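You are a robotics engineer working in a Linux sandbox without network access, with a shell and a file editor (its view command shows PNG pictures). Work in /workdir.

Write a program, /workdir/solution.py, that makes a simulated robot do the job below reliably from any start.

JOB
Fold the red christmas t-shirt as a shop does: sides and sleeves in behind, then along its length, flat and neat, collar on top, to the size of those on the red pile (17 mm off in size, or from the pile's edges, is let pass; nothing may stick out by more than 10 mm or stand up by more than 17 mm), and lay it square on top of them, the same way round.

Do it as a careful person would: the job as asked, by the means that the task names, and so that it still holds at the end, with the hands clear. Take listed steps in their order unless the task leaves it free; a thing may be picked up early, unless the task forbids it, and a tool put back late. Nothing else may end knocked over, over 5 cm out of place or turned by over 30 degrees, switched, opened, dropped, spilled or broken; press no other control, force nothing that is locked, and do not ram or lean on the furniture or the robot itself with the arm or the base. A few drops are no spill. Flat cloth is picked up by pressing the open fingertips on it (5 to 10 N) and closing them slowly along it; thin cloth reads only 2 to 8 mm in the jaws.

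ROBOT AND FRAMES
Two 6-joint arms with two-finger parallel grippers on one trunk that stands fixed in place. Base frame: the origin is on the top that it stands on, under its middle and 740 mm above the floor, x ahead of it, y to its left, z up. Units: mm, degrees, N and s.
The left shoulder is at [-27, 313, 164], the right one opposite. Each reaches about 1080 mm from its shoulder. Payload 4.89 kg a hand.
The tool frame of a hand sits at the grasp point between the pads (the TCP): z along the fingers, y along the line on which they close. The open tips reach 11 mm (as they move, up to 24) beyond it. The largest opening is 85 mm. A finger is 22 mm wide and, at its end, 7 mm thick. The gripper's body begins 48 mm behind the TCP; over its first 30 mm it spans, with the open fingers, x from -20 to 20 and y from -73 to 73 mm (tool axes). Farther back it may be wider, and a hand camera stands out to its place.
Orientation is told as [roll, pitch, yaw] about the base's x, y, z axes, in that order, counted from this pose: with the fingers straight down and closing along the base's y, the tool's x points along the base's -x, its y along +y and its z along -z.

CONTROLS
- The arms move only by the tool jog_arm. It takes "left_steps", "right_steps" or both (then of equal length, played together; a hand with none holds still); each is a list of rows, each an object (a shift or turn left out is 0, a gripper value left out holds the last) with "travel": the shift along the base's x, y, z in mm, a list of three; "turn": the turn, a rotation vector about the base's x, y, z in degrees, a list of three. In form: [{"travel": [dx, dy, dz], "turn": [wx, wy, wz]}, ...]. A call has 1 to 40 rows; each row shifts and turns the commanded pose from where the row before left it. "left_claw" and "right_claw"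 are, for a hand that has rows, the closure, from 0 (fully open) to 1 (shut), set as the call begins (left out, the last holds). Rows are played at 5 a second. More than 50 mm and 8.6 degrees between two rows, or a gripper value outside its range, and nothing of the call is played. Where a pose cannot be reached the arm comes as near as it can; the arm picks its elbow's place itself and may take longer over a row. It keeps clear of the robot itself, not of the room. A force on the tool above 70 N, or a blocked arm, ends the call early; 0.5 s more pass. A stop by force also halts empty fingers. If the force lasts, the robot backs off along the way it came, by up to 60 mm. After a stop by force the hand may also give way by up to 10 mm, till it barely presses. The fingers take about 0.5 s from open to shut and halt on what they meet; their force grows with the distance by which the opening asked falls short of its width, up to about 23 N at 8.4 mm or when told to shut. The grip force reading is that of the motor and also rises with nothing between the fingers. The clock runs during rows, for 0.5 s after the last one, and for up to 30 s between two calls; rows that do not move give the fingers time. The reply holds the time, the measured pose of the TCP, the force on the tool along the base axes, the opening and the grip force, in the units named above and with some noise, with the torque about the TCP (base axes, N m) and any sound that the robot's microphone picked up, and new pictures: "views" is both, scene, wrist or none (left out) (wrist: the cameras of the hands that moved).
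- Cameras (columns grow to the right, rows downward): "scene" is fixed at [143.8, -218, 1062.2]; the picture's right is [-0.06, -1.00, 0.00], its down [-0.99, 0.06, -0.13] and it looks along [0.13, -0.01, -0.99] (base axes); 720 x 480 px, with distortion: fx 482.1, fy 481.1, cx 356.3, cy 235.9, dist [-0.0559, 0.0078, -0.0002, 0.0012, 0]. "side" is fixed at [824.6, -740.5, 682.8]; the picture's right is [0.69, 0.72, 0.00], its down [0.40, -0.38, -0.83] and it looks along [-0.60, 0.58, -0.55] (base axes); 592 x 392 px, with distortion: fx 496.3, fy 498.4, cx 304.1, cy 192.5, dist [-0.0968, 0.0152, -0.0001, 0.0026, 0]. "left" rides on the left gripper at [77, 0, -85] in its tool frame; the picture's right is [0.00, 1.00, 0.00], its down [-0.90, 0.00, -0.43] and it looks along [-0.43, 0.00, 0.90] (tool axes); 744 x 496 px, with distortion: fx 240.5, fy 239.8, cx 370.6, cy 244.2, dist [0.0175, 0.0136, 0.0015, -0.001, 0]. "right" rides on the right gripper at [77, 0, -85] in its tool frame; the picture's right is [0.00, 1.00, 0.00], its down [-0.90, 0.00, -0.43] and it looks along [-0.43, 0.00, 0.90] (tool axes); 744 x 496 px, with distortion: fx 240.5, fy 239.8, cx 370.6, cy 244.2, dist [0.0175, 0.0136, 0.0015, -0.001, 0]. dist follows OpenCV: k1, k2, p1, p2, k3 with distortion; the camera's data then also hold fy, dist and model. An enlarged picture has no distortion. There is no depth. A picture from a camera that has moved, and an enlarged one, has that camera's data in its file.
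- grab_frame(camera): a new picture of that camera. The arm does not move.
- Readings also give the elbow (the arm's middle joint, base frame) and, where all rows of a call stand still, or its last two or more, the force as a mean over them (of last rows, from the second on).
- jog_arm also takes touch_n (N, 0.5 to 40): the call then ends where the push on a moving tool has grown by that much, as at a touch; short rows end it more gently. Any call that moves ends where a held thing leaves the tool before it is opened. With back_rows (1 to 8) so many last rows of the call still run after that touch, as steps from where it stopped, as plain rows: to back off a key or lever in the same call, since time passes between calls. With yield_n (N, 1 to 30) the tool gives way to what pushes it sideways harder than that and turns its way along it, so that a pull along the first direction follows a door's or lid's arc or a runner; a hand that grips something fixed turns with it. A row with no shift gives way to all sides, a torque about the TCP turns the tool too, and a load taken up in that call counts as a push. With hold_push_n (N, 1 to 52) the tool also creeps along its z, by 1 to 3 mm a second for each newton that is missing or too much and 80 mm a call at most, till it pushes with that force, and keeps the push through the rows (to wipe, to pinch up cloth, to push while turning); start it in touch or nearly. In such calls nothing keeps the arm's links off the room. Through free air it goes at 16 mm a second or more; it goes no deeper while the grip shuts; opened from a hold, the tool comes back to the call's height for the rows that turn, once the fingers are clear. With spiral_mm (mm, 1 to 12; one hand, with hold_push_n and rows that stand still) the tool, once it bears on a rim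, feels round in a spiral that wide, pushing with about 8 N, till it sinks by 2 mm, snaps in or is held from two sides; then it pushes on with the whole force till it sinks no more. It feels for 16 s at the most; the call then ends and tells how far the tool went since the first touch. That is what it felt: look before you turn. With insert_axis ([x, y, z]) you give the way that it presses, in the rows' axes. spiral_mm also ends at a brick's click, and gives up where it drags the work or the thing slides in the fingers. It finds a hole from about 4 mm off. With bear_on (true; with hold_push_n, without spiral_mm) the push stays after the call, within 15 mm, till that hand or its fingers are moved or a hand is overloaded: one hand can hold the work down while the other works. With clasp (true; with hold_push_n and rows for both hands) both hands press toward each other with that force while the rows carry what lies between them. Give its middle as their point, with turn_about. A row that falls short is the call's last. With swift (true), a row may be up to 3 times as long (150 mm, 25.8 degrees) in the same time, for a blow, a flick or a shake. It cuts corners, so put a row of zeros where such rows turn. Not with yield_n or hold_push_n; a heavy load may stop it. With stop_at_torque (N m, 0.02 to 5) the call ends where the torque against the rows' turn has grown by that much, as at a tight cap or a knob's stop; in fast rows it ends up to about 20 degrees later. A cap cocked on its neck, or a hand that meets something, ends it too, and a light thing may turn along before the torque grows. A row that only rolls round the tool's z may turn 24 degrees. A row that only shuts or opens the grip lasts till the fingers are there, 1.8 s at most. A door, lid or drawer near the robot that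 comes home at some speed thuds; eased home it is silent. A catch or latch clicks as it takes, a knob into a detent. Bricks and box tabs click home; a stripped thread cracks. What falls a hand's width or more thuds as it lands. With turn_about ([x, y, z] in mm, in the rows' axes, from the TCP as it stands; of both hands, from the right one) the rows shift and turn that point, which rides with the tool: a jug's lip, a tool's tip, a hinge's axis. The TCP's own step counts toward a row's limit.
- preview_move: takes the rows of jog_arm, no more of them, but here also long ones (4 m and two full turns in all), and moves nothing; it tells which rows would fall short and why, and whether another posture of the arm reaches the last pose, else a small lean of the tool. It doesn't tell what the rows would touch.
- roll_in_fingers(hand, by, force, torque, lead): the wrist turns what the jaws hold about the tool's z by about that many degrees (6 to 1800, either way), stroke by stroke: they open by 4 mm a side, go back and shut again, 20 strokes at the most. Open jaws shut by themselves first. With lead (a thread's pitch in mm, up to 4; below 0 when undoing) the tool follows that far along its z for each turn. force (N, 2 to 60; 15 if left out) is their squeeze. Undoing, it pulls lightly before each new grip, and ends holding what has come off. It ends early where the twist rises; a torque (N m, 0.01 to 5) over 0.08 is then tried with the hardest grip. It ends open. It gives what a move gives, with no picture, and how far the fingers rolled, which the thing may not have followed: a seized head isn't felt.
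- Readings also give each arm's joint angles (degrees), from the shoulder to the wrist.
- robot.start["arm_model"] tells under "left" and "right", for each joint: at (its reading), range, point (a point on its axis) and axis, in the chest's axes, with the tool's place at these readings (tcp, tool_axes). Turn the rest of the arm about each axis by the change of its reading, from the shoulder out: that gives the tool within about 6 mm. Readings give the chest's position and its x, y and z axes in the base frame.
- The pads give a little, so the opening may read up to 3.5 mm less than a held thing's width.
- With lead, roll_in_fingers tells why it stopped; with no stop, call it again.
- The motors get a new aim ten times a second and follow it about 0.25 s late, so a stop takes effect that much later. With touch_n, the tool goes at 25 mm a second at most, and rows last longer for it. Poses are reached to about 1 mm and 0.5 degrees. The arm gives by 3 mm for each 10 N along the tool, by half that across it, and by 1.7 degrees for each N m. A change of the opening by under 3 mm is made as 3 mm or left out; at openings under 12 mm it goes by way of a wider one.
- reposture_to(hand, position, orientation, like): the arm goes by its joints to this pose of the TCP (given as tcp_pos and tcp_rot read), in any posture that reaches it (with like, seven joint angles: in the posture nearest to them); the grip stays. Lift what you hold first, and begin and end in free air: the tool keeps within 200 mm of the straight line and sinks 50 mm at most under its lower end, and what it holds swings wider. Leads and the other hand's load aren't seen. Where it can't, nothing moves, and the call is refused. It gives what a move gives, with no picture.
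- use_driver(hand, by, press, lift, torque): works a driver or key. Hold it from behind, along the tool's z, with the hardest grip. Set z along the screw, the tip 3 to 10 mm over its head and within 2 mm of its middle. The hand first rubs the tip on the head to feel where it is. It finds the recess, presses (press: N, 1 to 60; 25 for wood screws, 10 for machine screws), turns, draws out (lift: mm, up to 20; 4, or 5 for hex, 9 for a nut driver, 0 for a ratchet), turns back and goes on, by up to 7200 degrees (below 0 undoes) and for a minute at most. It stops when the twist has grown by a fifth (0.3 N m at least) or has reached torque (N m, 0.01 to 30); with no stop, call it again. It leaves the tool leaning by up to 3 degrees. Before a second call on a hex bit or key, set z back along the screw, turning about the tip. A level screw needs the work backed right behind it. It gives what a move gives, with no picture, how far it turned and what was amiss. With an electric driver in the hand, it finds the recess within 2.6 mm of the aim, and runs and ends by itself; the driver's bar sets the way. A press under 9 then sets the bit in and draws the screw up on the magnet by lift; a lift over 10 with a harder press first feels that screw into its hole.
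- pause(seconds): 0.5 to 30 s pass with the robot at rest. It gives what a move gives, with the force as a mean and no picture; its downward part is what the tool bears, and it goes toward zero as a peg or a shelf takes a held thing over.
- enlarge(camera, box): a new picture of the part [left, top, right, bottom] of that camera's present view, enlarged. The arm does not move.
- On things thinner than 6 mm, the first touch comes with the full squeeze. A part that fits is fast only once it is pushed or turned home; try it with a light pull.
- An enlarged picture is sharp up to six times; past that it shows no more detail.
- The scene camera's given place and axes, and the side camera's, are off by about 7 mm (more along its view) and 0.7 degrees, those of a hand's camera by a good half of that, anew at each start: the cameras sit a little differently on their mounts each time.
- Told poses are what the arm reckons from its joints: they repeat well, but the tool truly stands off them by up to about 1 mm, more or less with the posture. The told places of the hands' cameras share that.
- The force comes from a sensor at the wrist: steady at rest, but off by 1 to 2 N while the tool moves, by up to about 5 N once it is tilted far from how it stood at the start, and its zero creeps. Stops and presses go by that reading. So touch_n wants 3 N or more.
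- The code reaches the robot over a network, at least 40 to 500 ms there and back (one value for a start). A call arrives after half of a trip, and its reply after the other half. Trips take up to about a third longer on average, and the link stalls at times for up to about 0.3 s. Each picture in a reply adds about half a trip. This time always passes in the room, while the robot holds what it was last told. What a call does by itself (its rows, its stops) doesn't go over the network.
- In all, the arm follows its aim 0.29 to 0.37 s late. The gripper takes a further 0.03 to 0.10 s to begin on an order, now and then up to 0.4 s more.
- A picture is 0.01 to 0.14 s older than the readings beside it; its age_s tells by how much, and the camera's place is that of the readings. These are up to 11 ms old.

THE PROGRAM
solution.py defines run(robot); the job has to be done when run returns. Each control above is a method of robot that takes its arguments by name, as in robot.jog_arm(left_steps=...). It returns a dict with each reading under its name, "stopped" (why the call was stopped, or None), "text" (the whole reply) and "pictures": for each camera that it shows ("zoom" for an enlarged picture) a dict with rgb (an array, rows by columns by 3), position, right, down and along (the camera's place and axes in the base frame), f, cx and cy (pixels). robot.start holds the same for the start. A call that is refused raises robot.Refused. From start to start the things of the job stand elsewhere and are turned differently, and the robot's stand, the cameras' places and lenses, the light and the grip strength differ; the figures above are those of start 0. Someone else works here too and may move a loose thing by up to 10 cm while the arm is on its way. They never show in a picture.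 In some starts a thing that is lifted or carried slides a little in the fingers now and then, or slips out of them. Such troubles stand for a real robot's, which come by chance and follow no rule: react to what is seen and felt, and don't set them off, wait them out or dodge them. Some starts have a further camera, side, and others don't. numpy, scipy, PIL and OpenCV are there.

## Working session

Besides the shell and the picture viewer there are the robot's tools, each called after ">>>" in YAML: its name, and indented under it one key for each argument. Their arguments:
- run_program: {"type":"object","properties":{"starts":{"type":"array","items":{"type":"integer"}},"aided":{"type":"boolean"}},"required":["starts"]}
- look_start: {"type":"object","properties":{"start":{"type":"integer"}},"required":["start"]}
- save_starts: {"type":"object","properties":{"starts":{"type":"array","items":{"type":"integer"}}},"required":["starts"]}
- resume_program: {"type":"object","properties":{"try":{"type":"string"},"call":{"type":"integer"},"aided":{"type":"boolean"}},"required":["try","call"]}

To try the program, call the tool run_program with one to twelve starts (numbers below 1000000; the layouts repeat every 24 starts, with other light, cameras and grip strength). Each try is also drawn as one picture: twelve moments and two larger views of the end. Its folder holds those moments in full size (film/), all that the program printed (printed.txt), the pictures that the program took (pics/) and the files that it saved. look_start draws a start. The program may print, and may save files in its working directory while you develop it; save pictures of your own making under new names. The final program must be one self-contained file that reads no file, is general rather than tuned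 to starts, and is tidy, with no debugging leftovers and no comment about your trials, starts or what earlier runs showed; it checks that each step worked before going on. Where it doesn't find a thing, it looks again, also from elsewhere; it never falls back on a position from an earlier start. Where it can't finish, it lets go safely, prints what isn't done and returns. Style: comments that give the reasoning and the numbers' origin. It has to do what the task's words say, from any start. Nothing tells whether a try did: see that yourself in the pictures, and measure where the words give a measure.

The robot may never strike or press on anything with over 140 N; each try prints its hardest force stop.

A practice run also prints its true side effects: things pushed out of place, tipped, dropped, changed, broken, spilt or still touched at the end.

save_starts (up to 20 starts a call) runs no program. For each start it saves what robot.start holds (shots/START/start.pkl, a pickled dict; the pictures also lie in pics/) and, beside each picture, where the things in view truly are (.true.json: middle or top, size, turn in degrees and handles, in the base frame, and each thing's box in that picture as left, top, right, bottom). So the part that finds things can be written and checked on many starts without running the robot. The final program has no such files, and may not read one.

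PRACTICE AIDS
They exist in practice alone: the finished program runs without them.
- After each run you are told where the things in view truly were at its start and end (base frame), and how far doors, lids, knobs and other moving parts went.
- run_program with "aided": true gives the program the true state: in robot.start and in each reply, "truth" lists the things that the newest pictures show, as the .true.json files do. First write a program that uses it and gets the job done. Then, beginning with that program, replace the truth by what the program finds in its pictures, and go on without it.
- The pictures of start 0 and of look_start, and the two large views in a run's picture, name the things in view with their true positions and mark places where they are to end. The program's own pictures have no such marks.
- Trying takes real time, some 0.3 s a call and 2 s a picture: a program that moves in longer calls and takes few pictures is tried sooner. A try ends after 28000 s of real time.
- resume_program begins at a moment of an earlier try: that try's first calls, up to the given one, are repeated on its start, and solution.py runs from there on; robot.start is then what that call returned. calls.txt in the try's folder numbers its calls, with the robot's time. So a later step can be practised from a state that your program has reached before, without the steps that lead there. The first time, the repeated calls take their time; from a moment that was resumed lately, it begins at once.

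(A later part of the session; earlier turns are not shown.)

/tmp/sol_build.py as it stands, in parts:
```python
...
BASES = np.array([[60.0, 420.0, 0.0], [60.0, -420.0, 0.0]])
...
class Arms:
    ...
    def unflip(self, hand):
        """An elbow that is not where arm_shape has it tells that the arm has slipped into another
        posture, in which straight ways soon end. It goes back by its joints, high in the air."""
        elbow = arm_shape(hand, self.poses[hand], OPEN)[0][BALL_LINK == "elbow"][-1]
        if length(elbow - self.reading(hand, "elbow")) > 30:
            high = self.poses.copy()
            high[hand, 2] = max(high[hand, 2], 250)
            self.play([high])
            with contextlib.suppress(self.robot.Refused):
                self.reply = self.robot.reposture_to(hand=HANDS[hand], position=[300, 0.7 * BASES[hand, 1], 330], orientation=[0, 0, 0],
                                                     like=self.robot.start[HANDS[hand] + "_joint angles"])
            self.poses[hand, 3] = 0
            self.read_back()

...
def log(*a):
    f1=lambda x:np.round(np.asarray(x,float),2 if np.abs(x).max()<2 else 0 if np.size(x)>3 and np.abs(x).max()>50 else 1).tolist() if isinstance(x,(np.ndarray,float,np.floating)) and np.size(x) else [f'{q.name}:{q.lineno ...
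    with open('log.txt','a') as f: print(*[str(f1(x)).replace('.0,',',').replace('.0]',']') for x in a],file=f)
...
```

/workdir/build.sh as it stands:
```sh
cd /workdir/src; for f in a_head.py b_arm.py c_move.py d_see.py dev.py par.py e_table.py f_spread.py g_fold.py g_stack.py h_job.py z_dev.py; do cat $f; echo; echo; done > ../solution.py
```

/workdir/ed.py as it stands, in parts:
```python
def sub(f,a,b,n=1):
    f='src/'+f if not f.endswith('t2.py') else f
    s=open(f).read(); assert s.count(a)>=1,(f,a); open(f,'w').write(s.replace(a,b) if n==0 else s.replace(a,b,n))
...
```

```bash
cd /workdir && for k in 16 14 5; do grep -v "^    T\|holds" runs/033_start$k/log.txt | cut -c1-250 | grep -v "^left_wrist\|^right_\|^chest\|^left_grip\|^left_fing"; done
```

```text
   <module>/look 3.4 | [478,130,250,0,15,0] F[1,-1,1] 85.3/0 | [340,-567,260,0,0,0] F[1,1,0] 85.3/0
carry 19 14 0 0 63 [[-11, -9], [8, -7]] [[-4, -4], [-38, 55]] [[-2, -3], [-21, 47]] [[-3, -3], [-14, 35]] [[-2, -2], [-8, 26]] [81, 83, 81, 81]
carry 19 14 0 0 62 [[-9, -8], [9, -8]] [[-4, -3], [-38, 55]] [[-3, -3], [-21, 47]] [[-3, -2], [-13, 36]] [[-2, -2], [-8, 26]] [81, 83, 81, 82]
carry 19 14 0 0 65 [[-15, -9], [11, -6]] [[-4, -4], [-39, 55]] [[-3, -3], [-21, 46]] [[-3, -2], [-14, 36]] [[-2, -2], [-9, 26]] [81, 83, 81, 82]
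   <module>/park 24.4 | [340,567,260,0,0,0] F[1,0,0] 64.5/0 | [340,-567,260,0,0,0] F[0,0,0] 64.0/0
time_s: 31.3
left_tcp_pos: [330, 329.9, 330]
left_tcp_rot: [0.1, -0.1, 0]
left_joint angles: [-9.6, -5.6, 0, 97.7, 272.3, -90, 170.4]
left_elbow: [20.8, 406, 587]
   set_down/unflip 32.1 | [330,330,306,0,0,0] F[1,0,0] 64.5/0 | [340,-566,260,0,0,0] F[1,0,0] 64.0/0
time_s: 38.2
left_tcp_pos: [299.9, 293.9, 329.7]
left_tcp_rot: [-0.1, 0, 0]
left_joint angles: [-2, -36.2, 0, 116.7, 80.4, 89.9, -2]
left_elbow: [-191, 404.1, 507]
   <module>/park 41.8 | [340,567,260,0,0,0] F[0,0,0] 64.5/0 | [340,-567,260,0,0,0] F[0,0,0] 64.0/0
parked [[340, 567, 260, -0, 0, 0], [340, -567, 260, -0, 0, 0]]
   <module>/look 4.5 | [478,130,250,0,15,0] F[-1,1,-1] 85.1/0 | [340,-567,260,0,0,0] F[0,0,0] 85.1/0
carry 19 14 0 0 118 [[-10, -9], [8, -7]] [[-24, 59], [-36, 69]] [[-17, 47], [-21, 60]] [[-15, 33], [-14, 45]] [[-11, 21], [-10, 32]] [96, 114, 102, 107]
carry 19 14 0 0 111 [[-7, -6], [11, -8]] [[-23, 67], [-33, 70]] [[-14, 56], [-19, 58]] [[-10, 40], [-15, 43]] [[-7, 28], [-12, 31]] [-73, 113, -74, 107]
carry 19 14 0 0 120 [[-15, -9], [10, -6]] [[-24, 60], [-36, 69]] [[-18, 48], [-21, 60]] [[-15, 34], [-14, 46]] [[-12, 24], [-10, 34]] [95, 114, 102, 107]
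   <module>/look 4.5 | [478,130,250,0,15,0] F[-2,-1,1] 85.2/0 | [341,-568,260,0,1,0] F[0,0,0] 85.2/0
carry 19 14 0 0 83 [[-10, -9], [8, -7]] [[-15, 57], [-27, 68]] [[-11, 46], [-14, 58]] [[-10, 35], [-9, 44]] [[-8, 25], [-5, 31]] [105, 115, 110, 116]
carry 19 14 0 0 80 [[-7, -6], [11, -8]] [[-16, 56], [-28, 67]] [[-10, 47], [-17, 56]] [[-9, 35], [-14, 42]] [[-7, 24], [-11, 31]] [-68, 115, -65, 116]
carry 19 14 0 0 85 [[-15, -10], [8, -6]] [[-15, 56], [-27, 68]] [[-11, 47], [-14, 59]] [[-10, 35], [-9, 44]] [[-8, 25], [-5, 33]] [105, 115, 110, 116]
```

```bash
cd /workdir && cp /tmp/sol_build.py solution.py && python3 - <<'E'
from ed import *
sub('c_move.py','position=[300, 0.7 * BASES[hand, 1], 330]','position=[380, 0.6 * BASES[hand, 1], 330]')
E
sh build.sh; python3 sheet.py 032 v/m.png 250 8 _strip,_packet 153 154 155 159 158 152 162; ls runs/032_start155/*.png | xargs -n1 basename | tr '\n' ' '
```

```text
film.png s01_pile.png s02_shirt.png s03_tail.png s04_shirt.png s05_shirt.png s06_shirt.png s07_shirt.png s08_half.png s09_strip.png s10_zstrip.png s11_arc.png s12_pile.png s13_packet.png s14_zpacket.png s15_zheld.png s16_final.png s18_final.png s20_final.png s22_final.png s24_final.png s26_final.png s28_final.png s30_final.png s32_final.png s34_final.png s36_zfinal.png s37_tail.png s38_shirt.png s39_tail.png s40_shirt.png s41_shirt.png s42_shirt.png s43_shirt.png s44_half.png s45_strip.png s46_zstrip.png s47_arc.png s48_pile.png s49_packet.png s50_zpacket.png s51_zheld.png s52_final.png s54_final.png s56_final.png s58_final.png s60_final.png s62_final.png s64_zfinal.png 
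```

View /workdir/v/m.png

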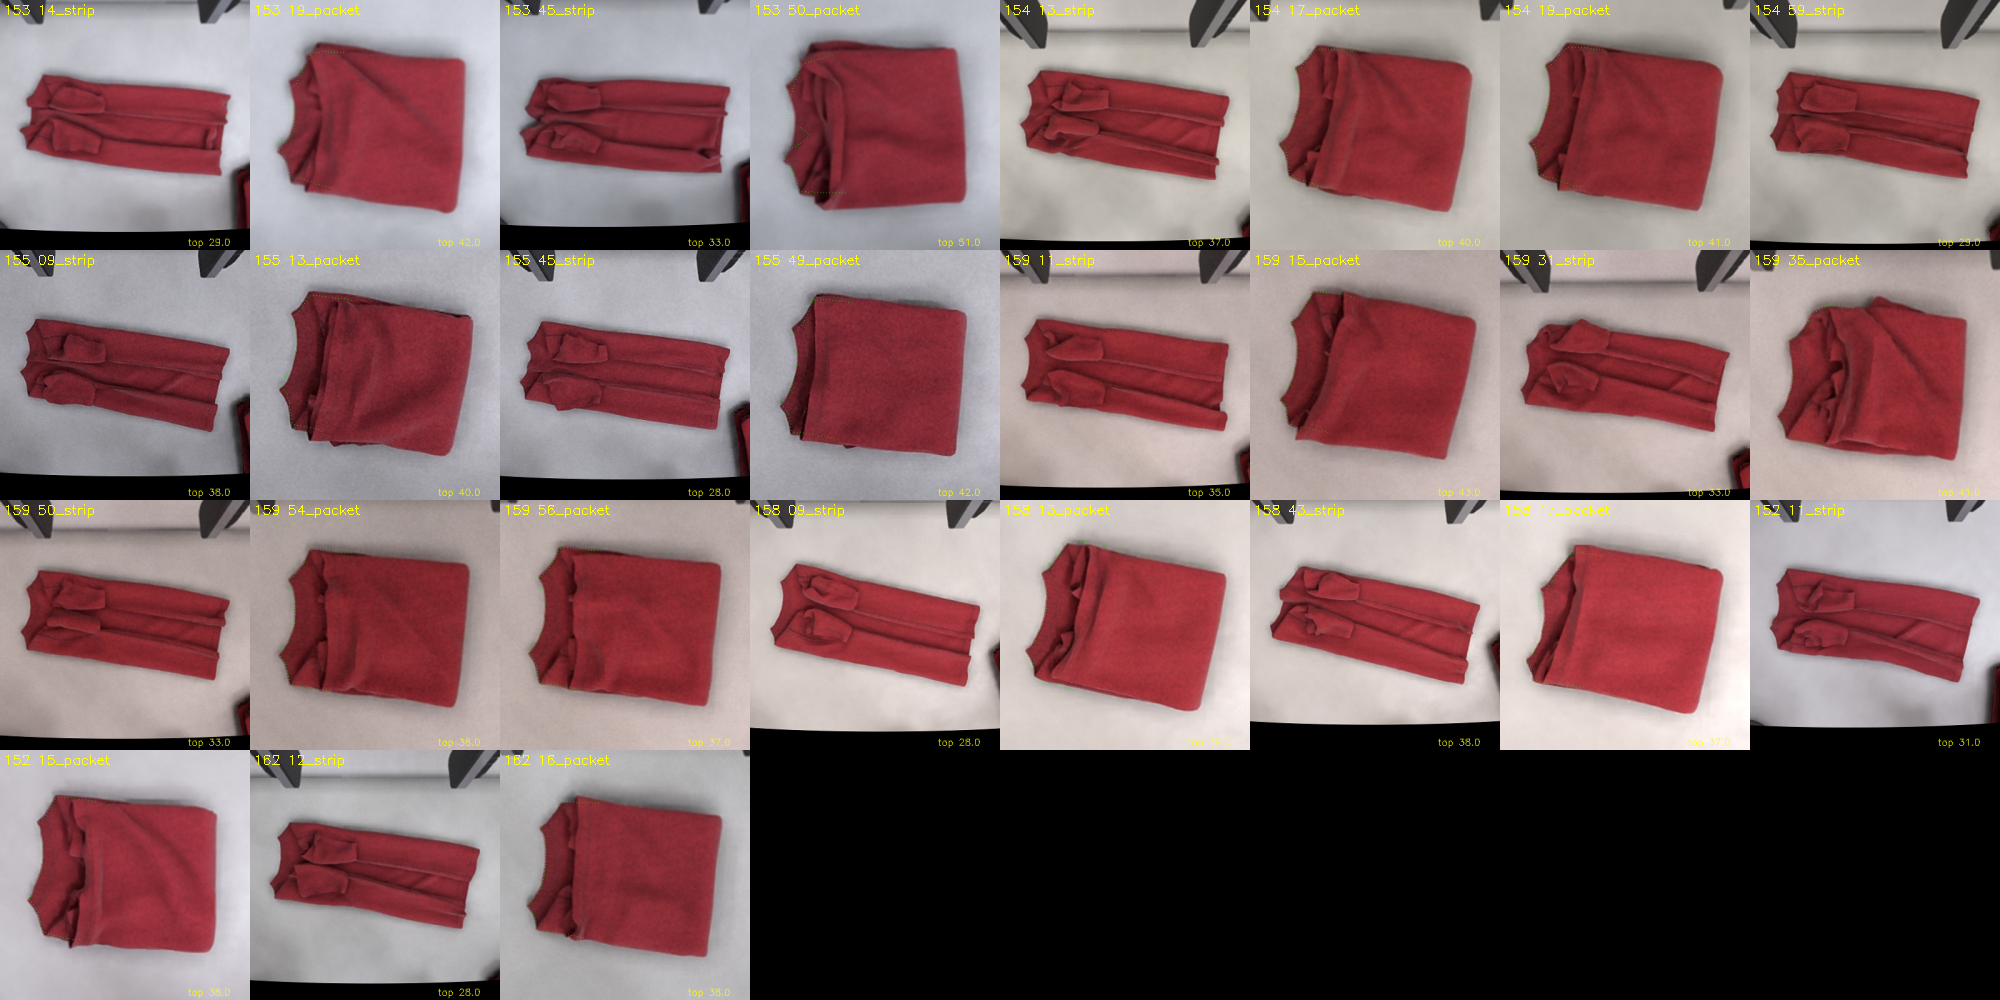

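```bash
cd /workdir && for k in 154 155 159 153; do echo == $k; grep -E "^   holds|^behind|lay/carry|carry/release|^carry|^aside" -A1 runs/032_start$k/log.txt | grep -E "holds|behind|lay/carry|carry/release|    T" | cut -c1-150 | tail -n +1 | head -32; done 2>&1 | cut -c1-150 | head -90
```

```text
== 154
   holds [3.6, 1.7] [221.6, 222.9] [178.4, 175.5] 66.0
behind [8.5, 8.8] [7.2, 7.5] 66
   lay/carry 416.2 | [233,-33,237,-126,12,7] F[0,0,0] 7.2/21 | [151,-146,237,54,-27,17] F[1,0,2] 7.5/21
    T [[213, -70, 263], [156, -128, 248], [191, -104, 224], [223, -59, 207]] [182, -73, 236] 0.09 264.0
   lay/carry 420.2 | [-39,-192,233,-64,38,25] F[0,-1,1] 7.2/21 | [26,-320,232,106,-39,39] F[-1,2,1] 7.2/22
    T [[-10, -226, 253], [18, -300, 227], [10, -271, 201], [-32, -216, 195]] [-19, -258, 231] 0.1 258.0
   lay/carry 424.1 | [112,-123,63,-64,28,22] F[0,-2,1] 7.2/22 | [177,-252,69,117,-39,24] F[-3,1,3] 7.5/21
    T [[144, -156, 83], [165, -232, 67], [137, -213, 52], [97, -160, 52]] [131, -191, 67] 0.22 107.0
   carry/release 425.6 | [112,-123,63,-64,28,22] F[0,1,1] 30.0/0 | [177,-252,69,117,-39,24] F[0,0,2] 30.4/0
    T [[158, -151, 66], [169, -232, 67], [135, -215, 56], [96, -163, 53]] [131, -210, 74] 0.23 105.0
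   carry/release 428.3 | [161,-99,113,-64,28,22] F[0,0,2] 30.0/0 | [226,-227,119,117,-40,25] F[-1,0,0] 30.4/0
    T [[162, -149, 54], [202, -220, 57], [136, -209, 56], [96, -162, 53]] [178, -182, 69] 0.25 102.0
== 155
   holds [4.9, 1.8] [217.4, 227.9] [180.7, 180.4] 66.0
behind [8, 8] [7.2, 7.5] 66
   lay/carry 276.9 | [256,-21,240,44,9,3] F[1,-1,0] 6.5/12 | [157,-116,240,44,-31,11] F[0,1,-2] 7.5/35
    T [[221, -51, 243], [160, -85, 257], [146, -137, 231], [236, -35, 190]] [199, -49, 235] 0.1 268.0
   lay/carry 279.8 | [53,-141,237,95,13,4] F[0,-2,0] 6.0/10 | [69,-281,233,97,-37,9] F[0,1,-1] 7.5/35
    T [[65, -187, 237], [51, -254, 236], [78, -307, 232], [53, -170, 184]] [47, -207, 230] 0.09 256.0
   lay/carry 283.5 | [220,-129,65,97,12,11] F[0,-2,0] 6.0/10 | [233,-270,72,97,-37,31] F[-1,3,0] 7.5/34
    T [[236, -176, 67], [218, -241, 69], [239, -294, 80], [184, -167, 60]] [213, -197, 68] 0.21 99.0
   carry/release 284.7 | [220,-129,65,97,12,11] F[0,-2,0] 30.0/0 | [233,-270,72,97,-37,31] F[-1,0,0] 30.5/0
    T [[247, -174, 57], [227, -237, 72], [243, -297, 75], [184, -169, 60]] [208, -210, 74] 0.22 101.0
   carry/release 286.9 | [275,-123,115,97,12,11] F[1,0,-1] 30.0/0 | [288,-263,122,97,-37,31] F[-1,1,-3] 30.5/0
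    T [[249, -174, 52], [292, -240, 60], [266, -299, 53], [184, -167, 60]] [241, -204, 77] 0.25 99.0
   holds [1, 6.9] [220.3, 212.5] [183.9, 198.7] 65.4
behind [8, 8.5] [8, 7.5] 65
   lay/carry 743.7 | [266,-20,240,45,9,3] F[0,-2,0] 7.5/35 | [169,-117,240,45,-32,13] F[0,1,-2] 7.2/18
    T [[236, -36, 262], [185, -86, 261], [167, -141, 216], [263, -26, 229]] [206, -68, 232] 0.09 278.0
   lay/carry 746.6 | [53,-143,234,95,14,5] F[1,-3,-1] 7.5/34 | [70,-283,236,97,-38,12] F[-1,3,-2] 7.2/17
    T [[48, -177, 255], [53, -247, 241], [83, -302, 218], [54, -150, 220]] [57, -224, 225] 0.07 269.0
   lay/carry 750.3 | [217,-132,65,97,10,13] F[0,-3,0] 7.5/35 | [237,-272,72,97,-37,31] F[-2,3,0] 7.2/18
    T [[215, -165, 90], [224, -235, 74], [235, -295, 59], [217, -140, 54]] [218, -215, 63] 0.21 102.0
   carry/release 751.5 | [217,-132,65,97,10,13] F[1,-2,0] 29.5/0 | [237,-272,72,97,-37,31] F[0,1,-2] 30.0/0
    T [[228, -175, 83], [234, -234, 73], [234, -296, 51], [219, -145, 53]] [218, -223, 69] 0.23 102.0
   carry/release 753.7 | [272,-125,115,97,10,13] F[0,-1,0] 29.5/0 | [292,-265,122,97,-37,31] F[0,1,-2] 30.5/0
    T [[277, -162, 56], [280, -232, 61], [235, -297, 50], [220, -144, 51]] [279, -215, 58] 0.28 76.0
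== 159
   holds [0.7, 2.2] [226.8, 221.8] [172.6, 182.8] 66.0
behind [8.4, 7.3] [7.7, 6.3] 66
   lay/carry 1066.6 | [245,-20,237,46,13,2] F[1,1,0] 7.7/14 | [148,-122,237,47,-27,13] F[1,0,0] 6.3/24
    T [[212, -65, 250], [175, -101, 250], [201, -68, 219], [245, -30, 209]] [187, -69, 238] 0.08 260.0
   lay/carry 1069.9 | [-16,-143,231,93,23,4] F[2,0,-1] 7.3/13 | [8,-286,233,99,-27,6] F[1,1,0] 6.3/24
    T [[-4, -199, 238], [8, -250, 239], [-6, -202, 211], [-15, -149, 201]] [-12, -221, 230] 0.07 253.0
   lay/carry 1073.7 | [148,-121,62,100,14,11] F[1,-1,1] 7.7/14 | [173,-264,68,99,-37,25] F[-1,-1,3] 5.9/24
    T [[166, -176, 73], [177, -228, 70], [148, -185, 61], [126, -132, 48]] [153, -199, 66] 0.21 90.0
   carry/release 1075.2 | [148,-121,62,100,14,11] F[1,1,1] 30.4/0 | [173,-264,68,99,-37,25] F[1,-2,1] 30.1/0
    T [[179, -172, 66], [193, -226, 64], [148, -184, 65], [125, -131, 50]] [149, -198, 78] 0.23 102.0
   carry/release 1077.9 | [202,-112,112,100,14,11] F[1,1,-1] 30.4/0 | [228,-255,118,99,-40,32] F[1,-2,1] 30.1/0
    T [[184, -168, 58], [203, -221, 49], [151, -182, 66], [125, -130, 50]] [217, -173, 43] 0.26 92.0
== 153
   holds [0.5, 10.5] [221.6, 214.9] [185.4, 198.2] 65.2
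behind [9.8, 7.4] [8.6, 6.2] 65
   lay/carry 456.1 | [216,-23,246,41,8,1] F[1,1,1] 8.6/32 | [116,-112,246,41,-21,8] F[1,0,0] 6.2/18
    T [[182, -32, 260], [138, -93, 257], [124, -118, 227], [214, -24, 243]] [152, -59, 254] 0.08 279.0
   lay/carry 459.4 | [-2,-153,240,89,14,3] F[2,0,0] 8.2/30 | [0,-291,242,90,-26,8] F[1,2,0] 6.2/18
    T [[-17, -182, 252], [1, -260, 244], [11, -291, 224], [-3, -153, 235]] [-14, -228, 243] 0.08 272.0
   lay/carry 463.3 | [163,-157,71,92,13,13] F[1,-1,1] 8.2/31 | [167,-295,78,92,-33,36] F[-1,2,1] 6.2/18
    T [[151, -186, 91], [170, -265, 68], [173, -301, 61], [163, -158, 67]] [153, -233, 76] 0.22 105.0
   carry/release 465.1 | [163,-157,71,92,13,13] F[1,0,0] 30.0/0 | [167,-295,78,92,-33,36] F[0,0,1] 30.4/0
    T [[153, -192, 87], [181, -262, 73], [172, -298, 58], [167, -159, 65]] [140, -233, 72] 0.23 104.0
   carry/release 468.2 | [218,-156,121,91,14,13] F[2,1,0] 30.0/0 | [222,-294,128,92,-37,44] F[-1,1,1] 30.4/0
    T [[228, -186, 58], [205, -268, 55], [177, -299, 55], [178, -160, 55]] [219, -230, 56] 0.28 85.0
```

```bash
cd /workdir && python3 - <<'E'
import glob,cv2,numpy as np
ims=[]
for k in (154,155,159,153,152,162):
    fs=sorted(glob.glob(f'runs/032_start{k}/s*.png'))
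    for i,f in enumerate(fs):
        if 'zheld' in f or ('_final' in f and ('zheld' in fs[i-1] or 'packet' in fs[i-1])):
            im=cv2.resize(cv2.imread(f),(400,340)); cv2.putText(im,f'{k} {f[-13:-4]}',(4,16),0,.6,(0,255,255),1); ims.append(im)
while len(ims)%4: ims.append(ims[0]*0)
cv2.imwrite('v/m.png',np.vstack([np.hstack(ims[i:i+4]) for i in range(0,len(ims),4)]))
E
```

```text
(no output)
```

View /workdir/v/m.png

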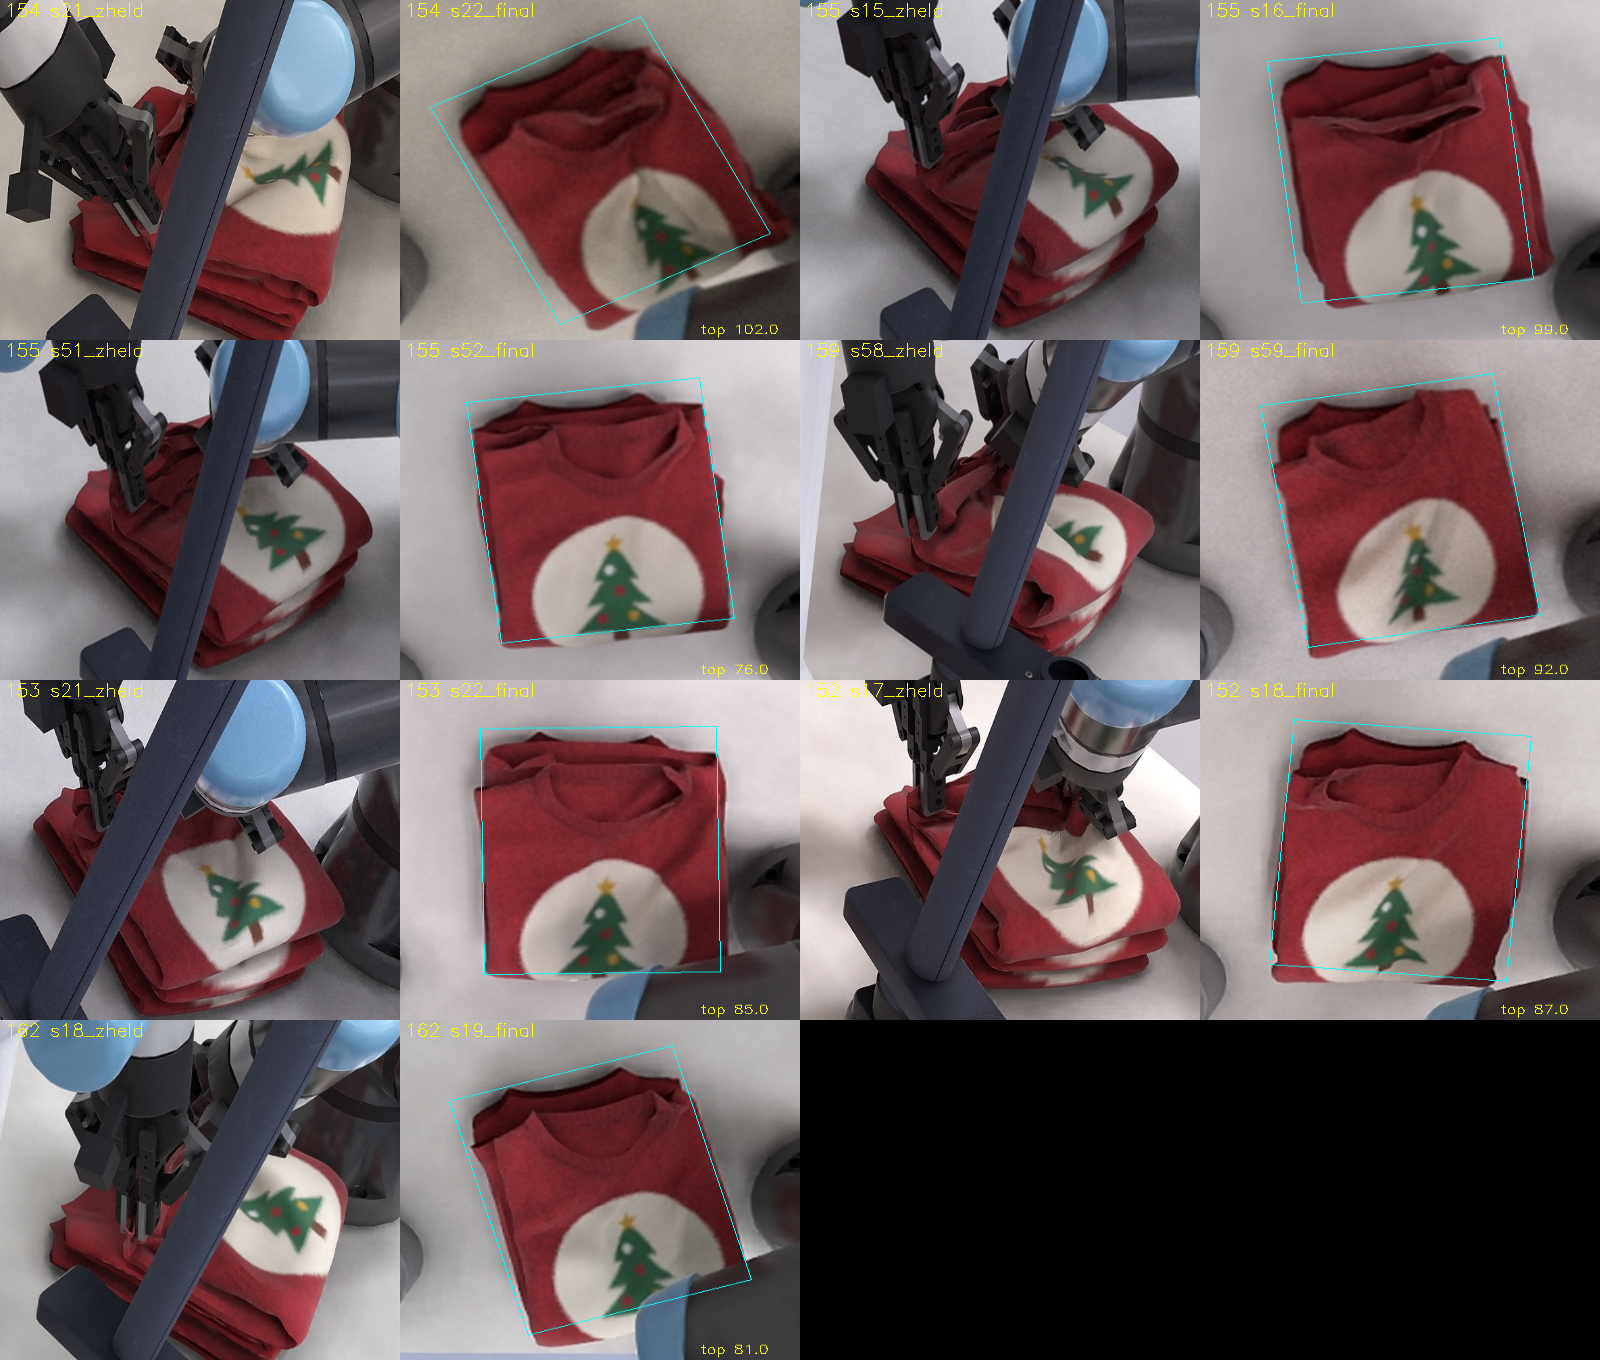

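```bash
cd /workdir && cat > t38.py <<'E'
import sys,glob,re,ast,numpy as np
rows=[]
for run in sys.argv[1:]:
  for d in sorted(glob.glob(f'runs/{run}_start*')):
    k=int(d.split('start')[-1]); L=open(d+'/log.txt').read().split('\n'); st={}; armed=False
    for i,l in enumerate(L):
        if l.startswith('   holds'): st['holds']=[np.array(ast.literal_eval(x)) for x in re.findall(r'\[.*?\]',l)]; st['gap']=l.split()[-1]
        if l.startswith('first'): st['first']=l[6:]
        if l.startswith('behind'): st['beh']=l[7:]; armed=True
        if l.startswith('   torque'): st['tq']=re.findall(r'\((.*?)\)',l)
        if 'pick_up/sweep' in l: st['F']=re.findall(r'F\[.*?,.*?,(.*?)\]',l)
        if l.startswith('TRUTH') and armed:
            armed=False; c=np.array(ast.literal_eval(re.search(r'\[\[.*?\]\]',l)[0])); f,s,h=st['holds']
            FA=k%24 in (0,1,2,3,4,6,7,12,19,21)
            # columns: -u,+u in the packet -> right,left on the pile
            print(run,k,'A' if FA else 'B','s-h R,L',(s-h).round().astype(int),'len',(s-f).round().astype(int),'corner w R,L',c[2,1],c[3,1],'fold',c[1,1],c[0,1],'u',(c[0,0]+c[1,0])/2,st['beh'],st['tq'],st['F'],l.split('thick')[1].split()[0])
E
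python3 t38.py 029 030 031 032
```

```text
029 72 A s-h R,L [27 33] len [211 224] corner w R,L 58 46 fold -136 -137 u 1.0 [8.1, 8.1] [7.8, 7.8] 61 ['0.22', '0.1'] ['13', '14'] 51.0
029 73 A s-h R,L [22 14] len [211 209] corner w R,L 69 60 fold -126 -144 u 12.0 [8.8, 9.5] [7.9, 8.5] 58 ['0.05', '0.11'] ['12', '12'] 32.0
029 74 A s-h R,L [26 28] len [215 224] corner w R,L 62 52 fold -135 -140 u 22.5 [7.9, 7.6] [7.3, 6.3] 58 ['0.07', '0.13'] ['14', '16'] 32.0
029 77 B s-h R,L [47 27] len [231 215] corner w R,L 50 51 fold -122 -135 u -7.0 [6.8, 8.3] [6.8, 7.5] 66 ['0.24', '0.28'] ['12', '13'] 47.0
029 80 B s-h R,L [39 12] len [216 212] corner w R,L 62 -101 fold 84 -110 u 87.5 [8.8, 7.5] [7.5, 7.5] 70 ['0.18', '0.28'] ['14', '9'] 51.0
029 83 B s-h R,L [31 17] len [222 209] corner w R,L 78 76 fold -109 -107 u -12.0 [7.6, 7.1] [7.1, 7.1] 60 ['0.27', '-0.02'] ['12', '13'] 50.0
029 86 B s-h R,L [29 32] len [216 221] corner w R,L 31 42 fold -124 -140 u -1.0 [8.4, 8.4] [8, 7.7] 60 ['0.25', '0.04'] ['10', '12'] 43.0
029 91 A s-h R,L [45 48] len [222 220] corner w R,L 45 -143 fold 26 -145 u 80.5 [7.6, 6.8] [7.2, 5.2] 66 ['0.42', '0.18'] ['9', '11'] 37.0
030 101 B s-h R,L [34 17] len [225 211] corner w R,L 72 71 fold -112 -119 u -12.0 [7.5, 7.5] [7.2, 7.2] 62 ['0.09', '0.03'] ['9', '11'] 47.0
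030 102 A s-h R,L [37 33] len [221 220] corner w R,L 73 -120 fold 68 -130 u 82.5 [6.8, 6.8] [6.5, 6.5] 65 ['0.19', '0.05'] ['10', '17'] 42.0
030 104 B s-h R,L [58 24] len [227 209] corner w R,L 98 62 fold -82 -118 u 12.5 [8, 6.8] [7.5, 6] 66 ['0.11', '0.27'] ['8', '14'] 43.0
030 109 B s-h R,L [53 28] len [227 215] corner w R,L 63 70 fold -111 -125 u -9.0 [9.1, 7.7] [8, 7.2] 66 ['0.07', '0.11'] ['18', '7'] 43.0
030 110 B s-h R,L [16 14] len [209 219] corner w R,L 64 66 fold -124 -129 u 1.0 [7.2, 7.6] [6.8, 7.2] 58 ['0.18', '0.16'] ['13', '13'] 39.0
030 112 B s-h R,L [33 14] len [220 209] corner w R,L 82 -97 fold 71 -97 u 81.5 [7.2, 8.8] [6.7, 8] 61 ['-0.09', '0.1'] ['7', '14'] 50.0
030 117 A s-h R,L [16 13] len [212 210] corner w R,L 90 88 fold -116 -119 u 3.5 [7.2, 7.6] [6.4, 7.2] 58 ['0.11', '0.03'] ['13', '10'] 40.0
030 96 A s-h R,L [21  5] len [209 209] corner w R,L 89 112 fold -117 -94 u -15.0 [7.6, 8] [7.1, 7.6] 58 ['0.07', '0.23'] ['15', '11'] 41.0
030 99 A s-h R,L [26  8] len [208 208] corner w R,L 89 95 fold -114 -110 u 0.5 [8.8, 8.3] [7.5, 7.5] 58 ['0.24', '0.15'] ['13', '13'] 39.0
031 120 A s-h R,L [24 11] len [218 207] corner w R,L 88 107 fold -114 -92 u -19.5 [8.4, 8.1] [7.2, 7.2] 58 ['0.08', '0.2'] ['8', '16'] 44.0
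031 124 A s-h R,L [34 40] len [214 226] corner w R,L 61 -137 fold 80 -119 u 96.5 [9.2, 7.2] [8.4, 5.2] 66 ['0.06', '-0.05'] ['10', '15'] 44.0
031 125 B s-h R,L [39 20] len [226 208] corner w R,L 75 71 fold -99 -109 u 0.5 [8.6, 8.2] [7.4, 7] 66 ['0.3', '0.13'] ['13', '12'] 46.0
031 128 B s-h R,L [38 17] len [217 205] corner w R,L 89 -110 fold 108 -67 u 86.0 [7.6, 7.6] [6.8, 6.8] 66 ['0.09', '0.07'] ['10', '9'] 43.0
031 130 B s-h R,L [55 16] len [228 206] corner w R,L 98 62 fold -100 -125 u 6.5 [8, 7.2] [7.6, 6.8] 66 ['-0.01', '0.11'] ['13', '4'] 42.0
031 136 B s-h R,L [24 24] len [221 215] corner w R,L 74 -115 fold 53 -112 u 72.5 [8.4, 8.4] [7.7, 7.7] 58 ['0.17', '0.23'] ['10', '13'] 47.0
031 137 B s-h R,L [42 37] len [228 214] corner w R,L 119 75 fold -80 -98 u -1.5 [8.4, 8.8] [8.4, 7.9] 66 ['0.04', '0.16'] ['8', '9'] 43.0
031 139 A s-h R,L [43 17] len [221 212] corner w R,L 65 -132 fold 61 -134 u 82.5 [7, 9.3] [6.1, 7.7] 66 ['-0.01', '0.17'] ['8', '15'] 34.0
031 142 B s-h R,L [41 24] len [224 215] corner w R,L 88 -95 fold 101 -90 u 79.5 [8.7, 8.1] [8.1, 7.2] 66 ['0.02', '0.2'] ['3', '12'] 38.0
032 148 A s-h R,L [27 16] len [214 207] corner w R,L 78 -128 fold 87 -117 u 85.0 [8.8, 8] [8, 7.1] 58 ['-0.04', '0.23'] ['12', '17'] 37.0
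032 151 A s-h R,L [36 13] len [218 207] corner w R,L 91 -107 fold 75 -117 u 92.5 [8.4, 8.7] [8.1, 8.1] 64 ['0.09', '0.46'] ['8', '15'] 44.0
032 152 B s-h R,L [64 27] len [226 218] corner w R,L 72 -120 fold 79 -100 u 90.0 [8, 8.3] [6.7, 8] 66 ['0.24', '-0.02'] ['12', '9'] 45.0
032 153 B s-h R,L [36 17] len [221 204] corner w R,L 96 102 fold -97 -107 u 1.5 [9.8, 7.4] [8.6, 6.2] 65 ['0.17', '0.13'] ['9', '10'] 43.0
032 154 B s-h R,L [43 47] len [218 221] corner w R,L 92 59 fold -87 -119 u 15.0 [8.5, 8.8] [7.2, 7.5] 66 ['0.15', '0.19'] ['14', '11'] 60.0
032 155 B s-h R,L [37 48] len [212 226] corner w R,L 100 50 fold -93 -107 u 23.5 [8, 8] [7.2, 7.5] 66 ['0.17', '-0.03'] ['9', '10'] 57.0
032 155 B s-h R,L [36 14] len [219 206] corner w R,L 92 90 fold -115 -115 u -3.5 [8, 8.5] [8, 7.5] 65 ['0.22', '0.0'] ['10', '10'] 34.0
032 156 A s-h R,L [32 13] len [217 211] corner w R,L 90 -117 fold 71 -124 u 83.0 [7.8, 8.1] [6.3, 8.1] 61 ['0.13', '0.1'] ['11', '12'] 39.0
032 158 B s-h R,L [35 36] len [225 219] corner w R,L 69 57 fold -132 -136 u 5.0 [8.4, 9.2] [7.6, 8.4] 64 ['0.06', '-0.02'] ['5', '10'] 35.0
032 158 B s-h R,L [36 22] len [226 207] corner w R,L 72 72 fold -125 -111 u 2.0 [8, 7.6] [7.6, 6.8] 65 ['-0.22', '0.25'] ['9', '10'] 59.0
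032 159 B s-h R,L [54 39] len [226 220] corner w R,L 106 63 fold -109 -105 u 2.0 [8.4, 7.3] [7.7, 6.3] 66 ['0.15', '0.04'] ['8', '9'] 50.0
032 162 B s-h R,L [55 26] len [228 216] corner w R,L 75 72 fold -103 -120 u -1.5 [8.7, 7.8] [8.1, 5.9] 66 ['0.25', '0.27'] ['10', '13'] 39.0
032 163 A s-h R,L [35 12] len [226 214] corner w R,L 83 -109 fold 66 -122 u 80.5 [6.5, 8.8] [5.2, 7.6] 64 ['0.12', '0.05'] ['10', '14'] 39.0
```

```bash
cd /workdir && python3 - <<'E'
import glob,cv2,numpy as np
fs=['155/s13_packet','155/s16_final','155/s18_final','155/s34_final','154/s19_packet','154/s22_final','154/s24_final','154/s42_final']
ims=[]
for f in fs:
    k,n=f.split('/'); g=glob.glob(f'runs/032_start{k}/{n}.png')
    im=cv2.imread(g[0]) if g else np.zeros((400,400,3),np.uint8); im=np.uint8(np.clip((im/255.)**.6*255,0,255)); im=cv2.resize(im[30:370,30:370],(500,500),interpolation=cv2.INTER_CUBIC); cv2.putText(im,f,(4,16),0,.6,(0,255,255),1); ims.append(im)
cv2.imwrite('v/m.png',np.vstack([np.hstack(ims[i:i+4]) for i in range(0,len(ims),4)]))
E
```

```text
(no output)
```

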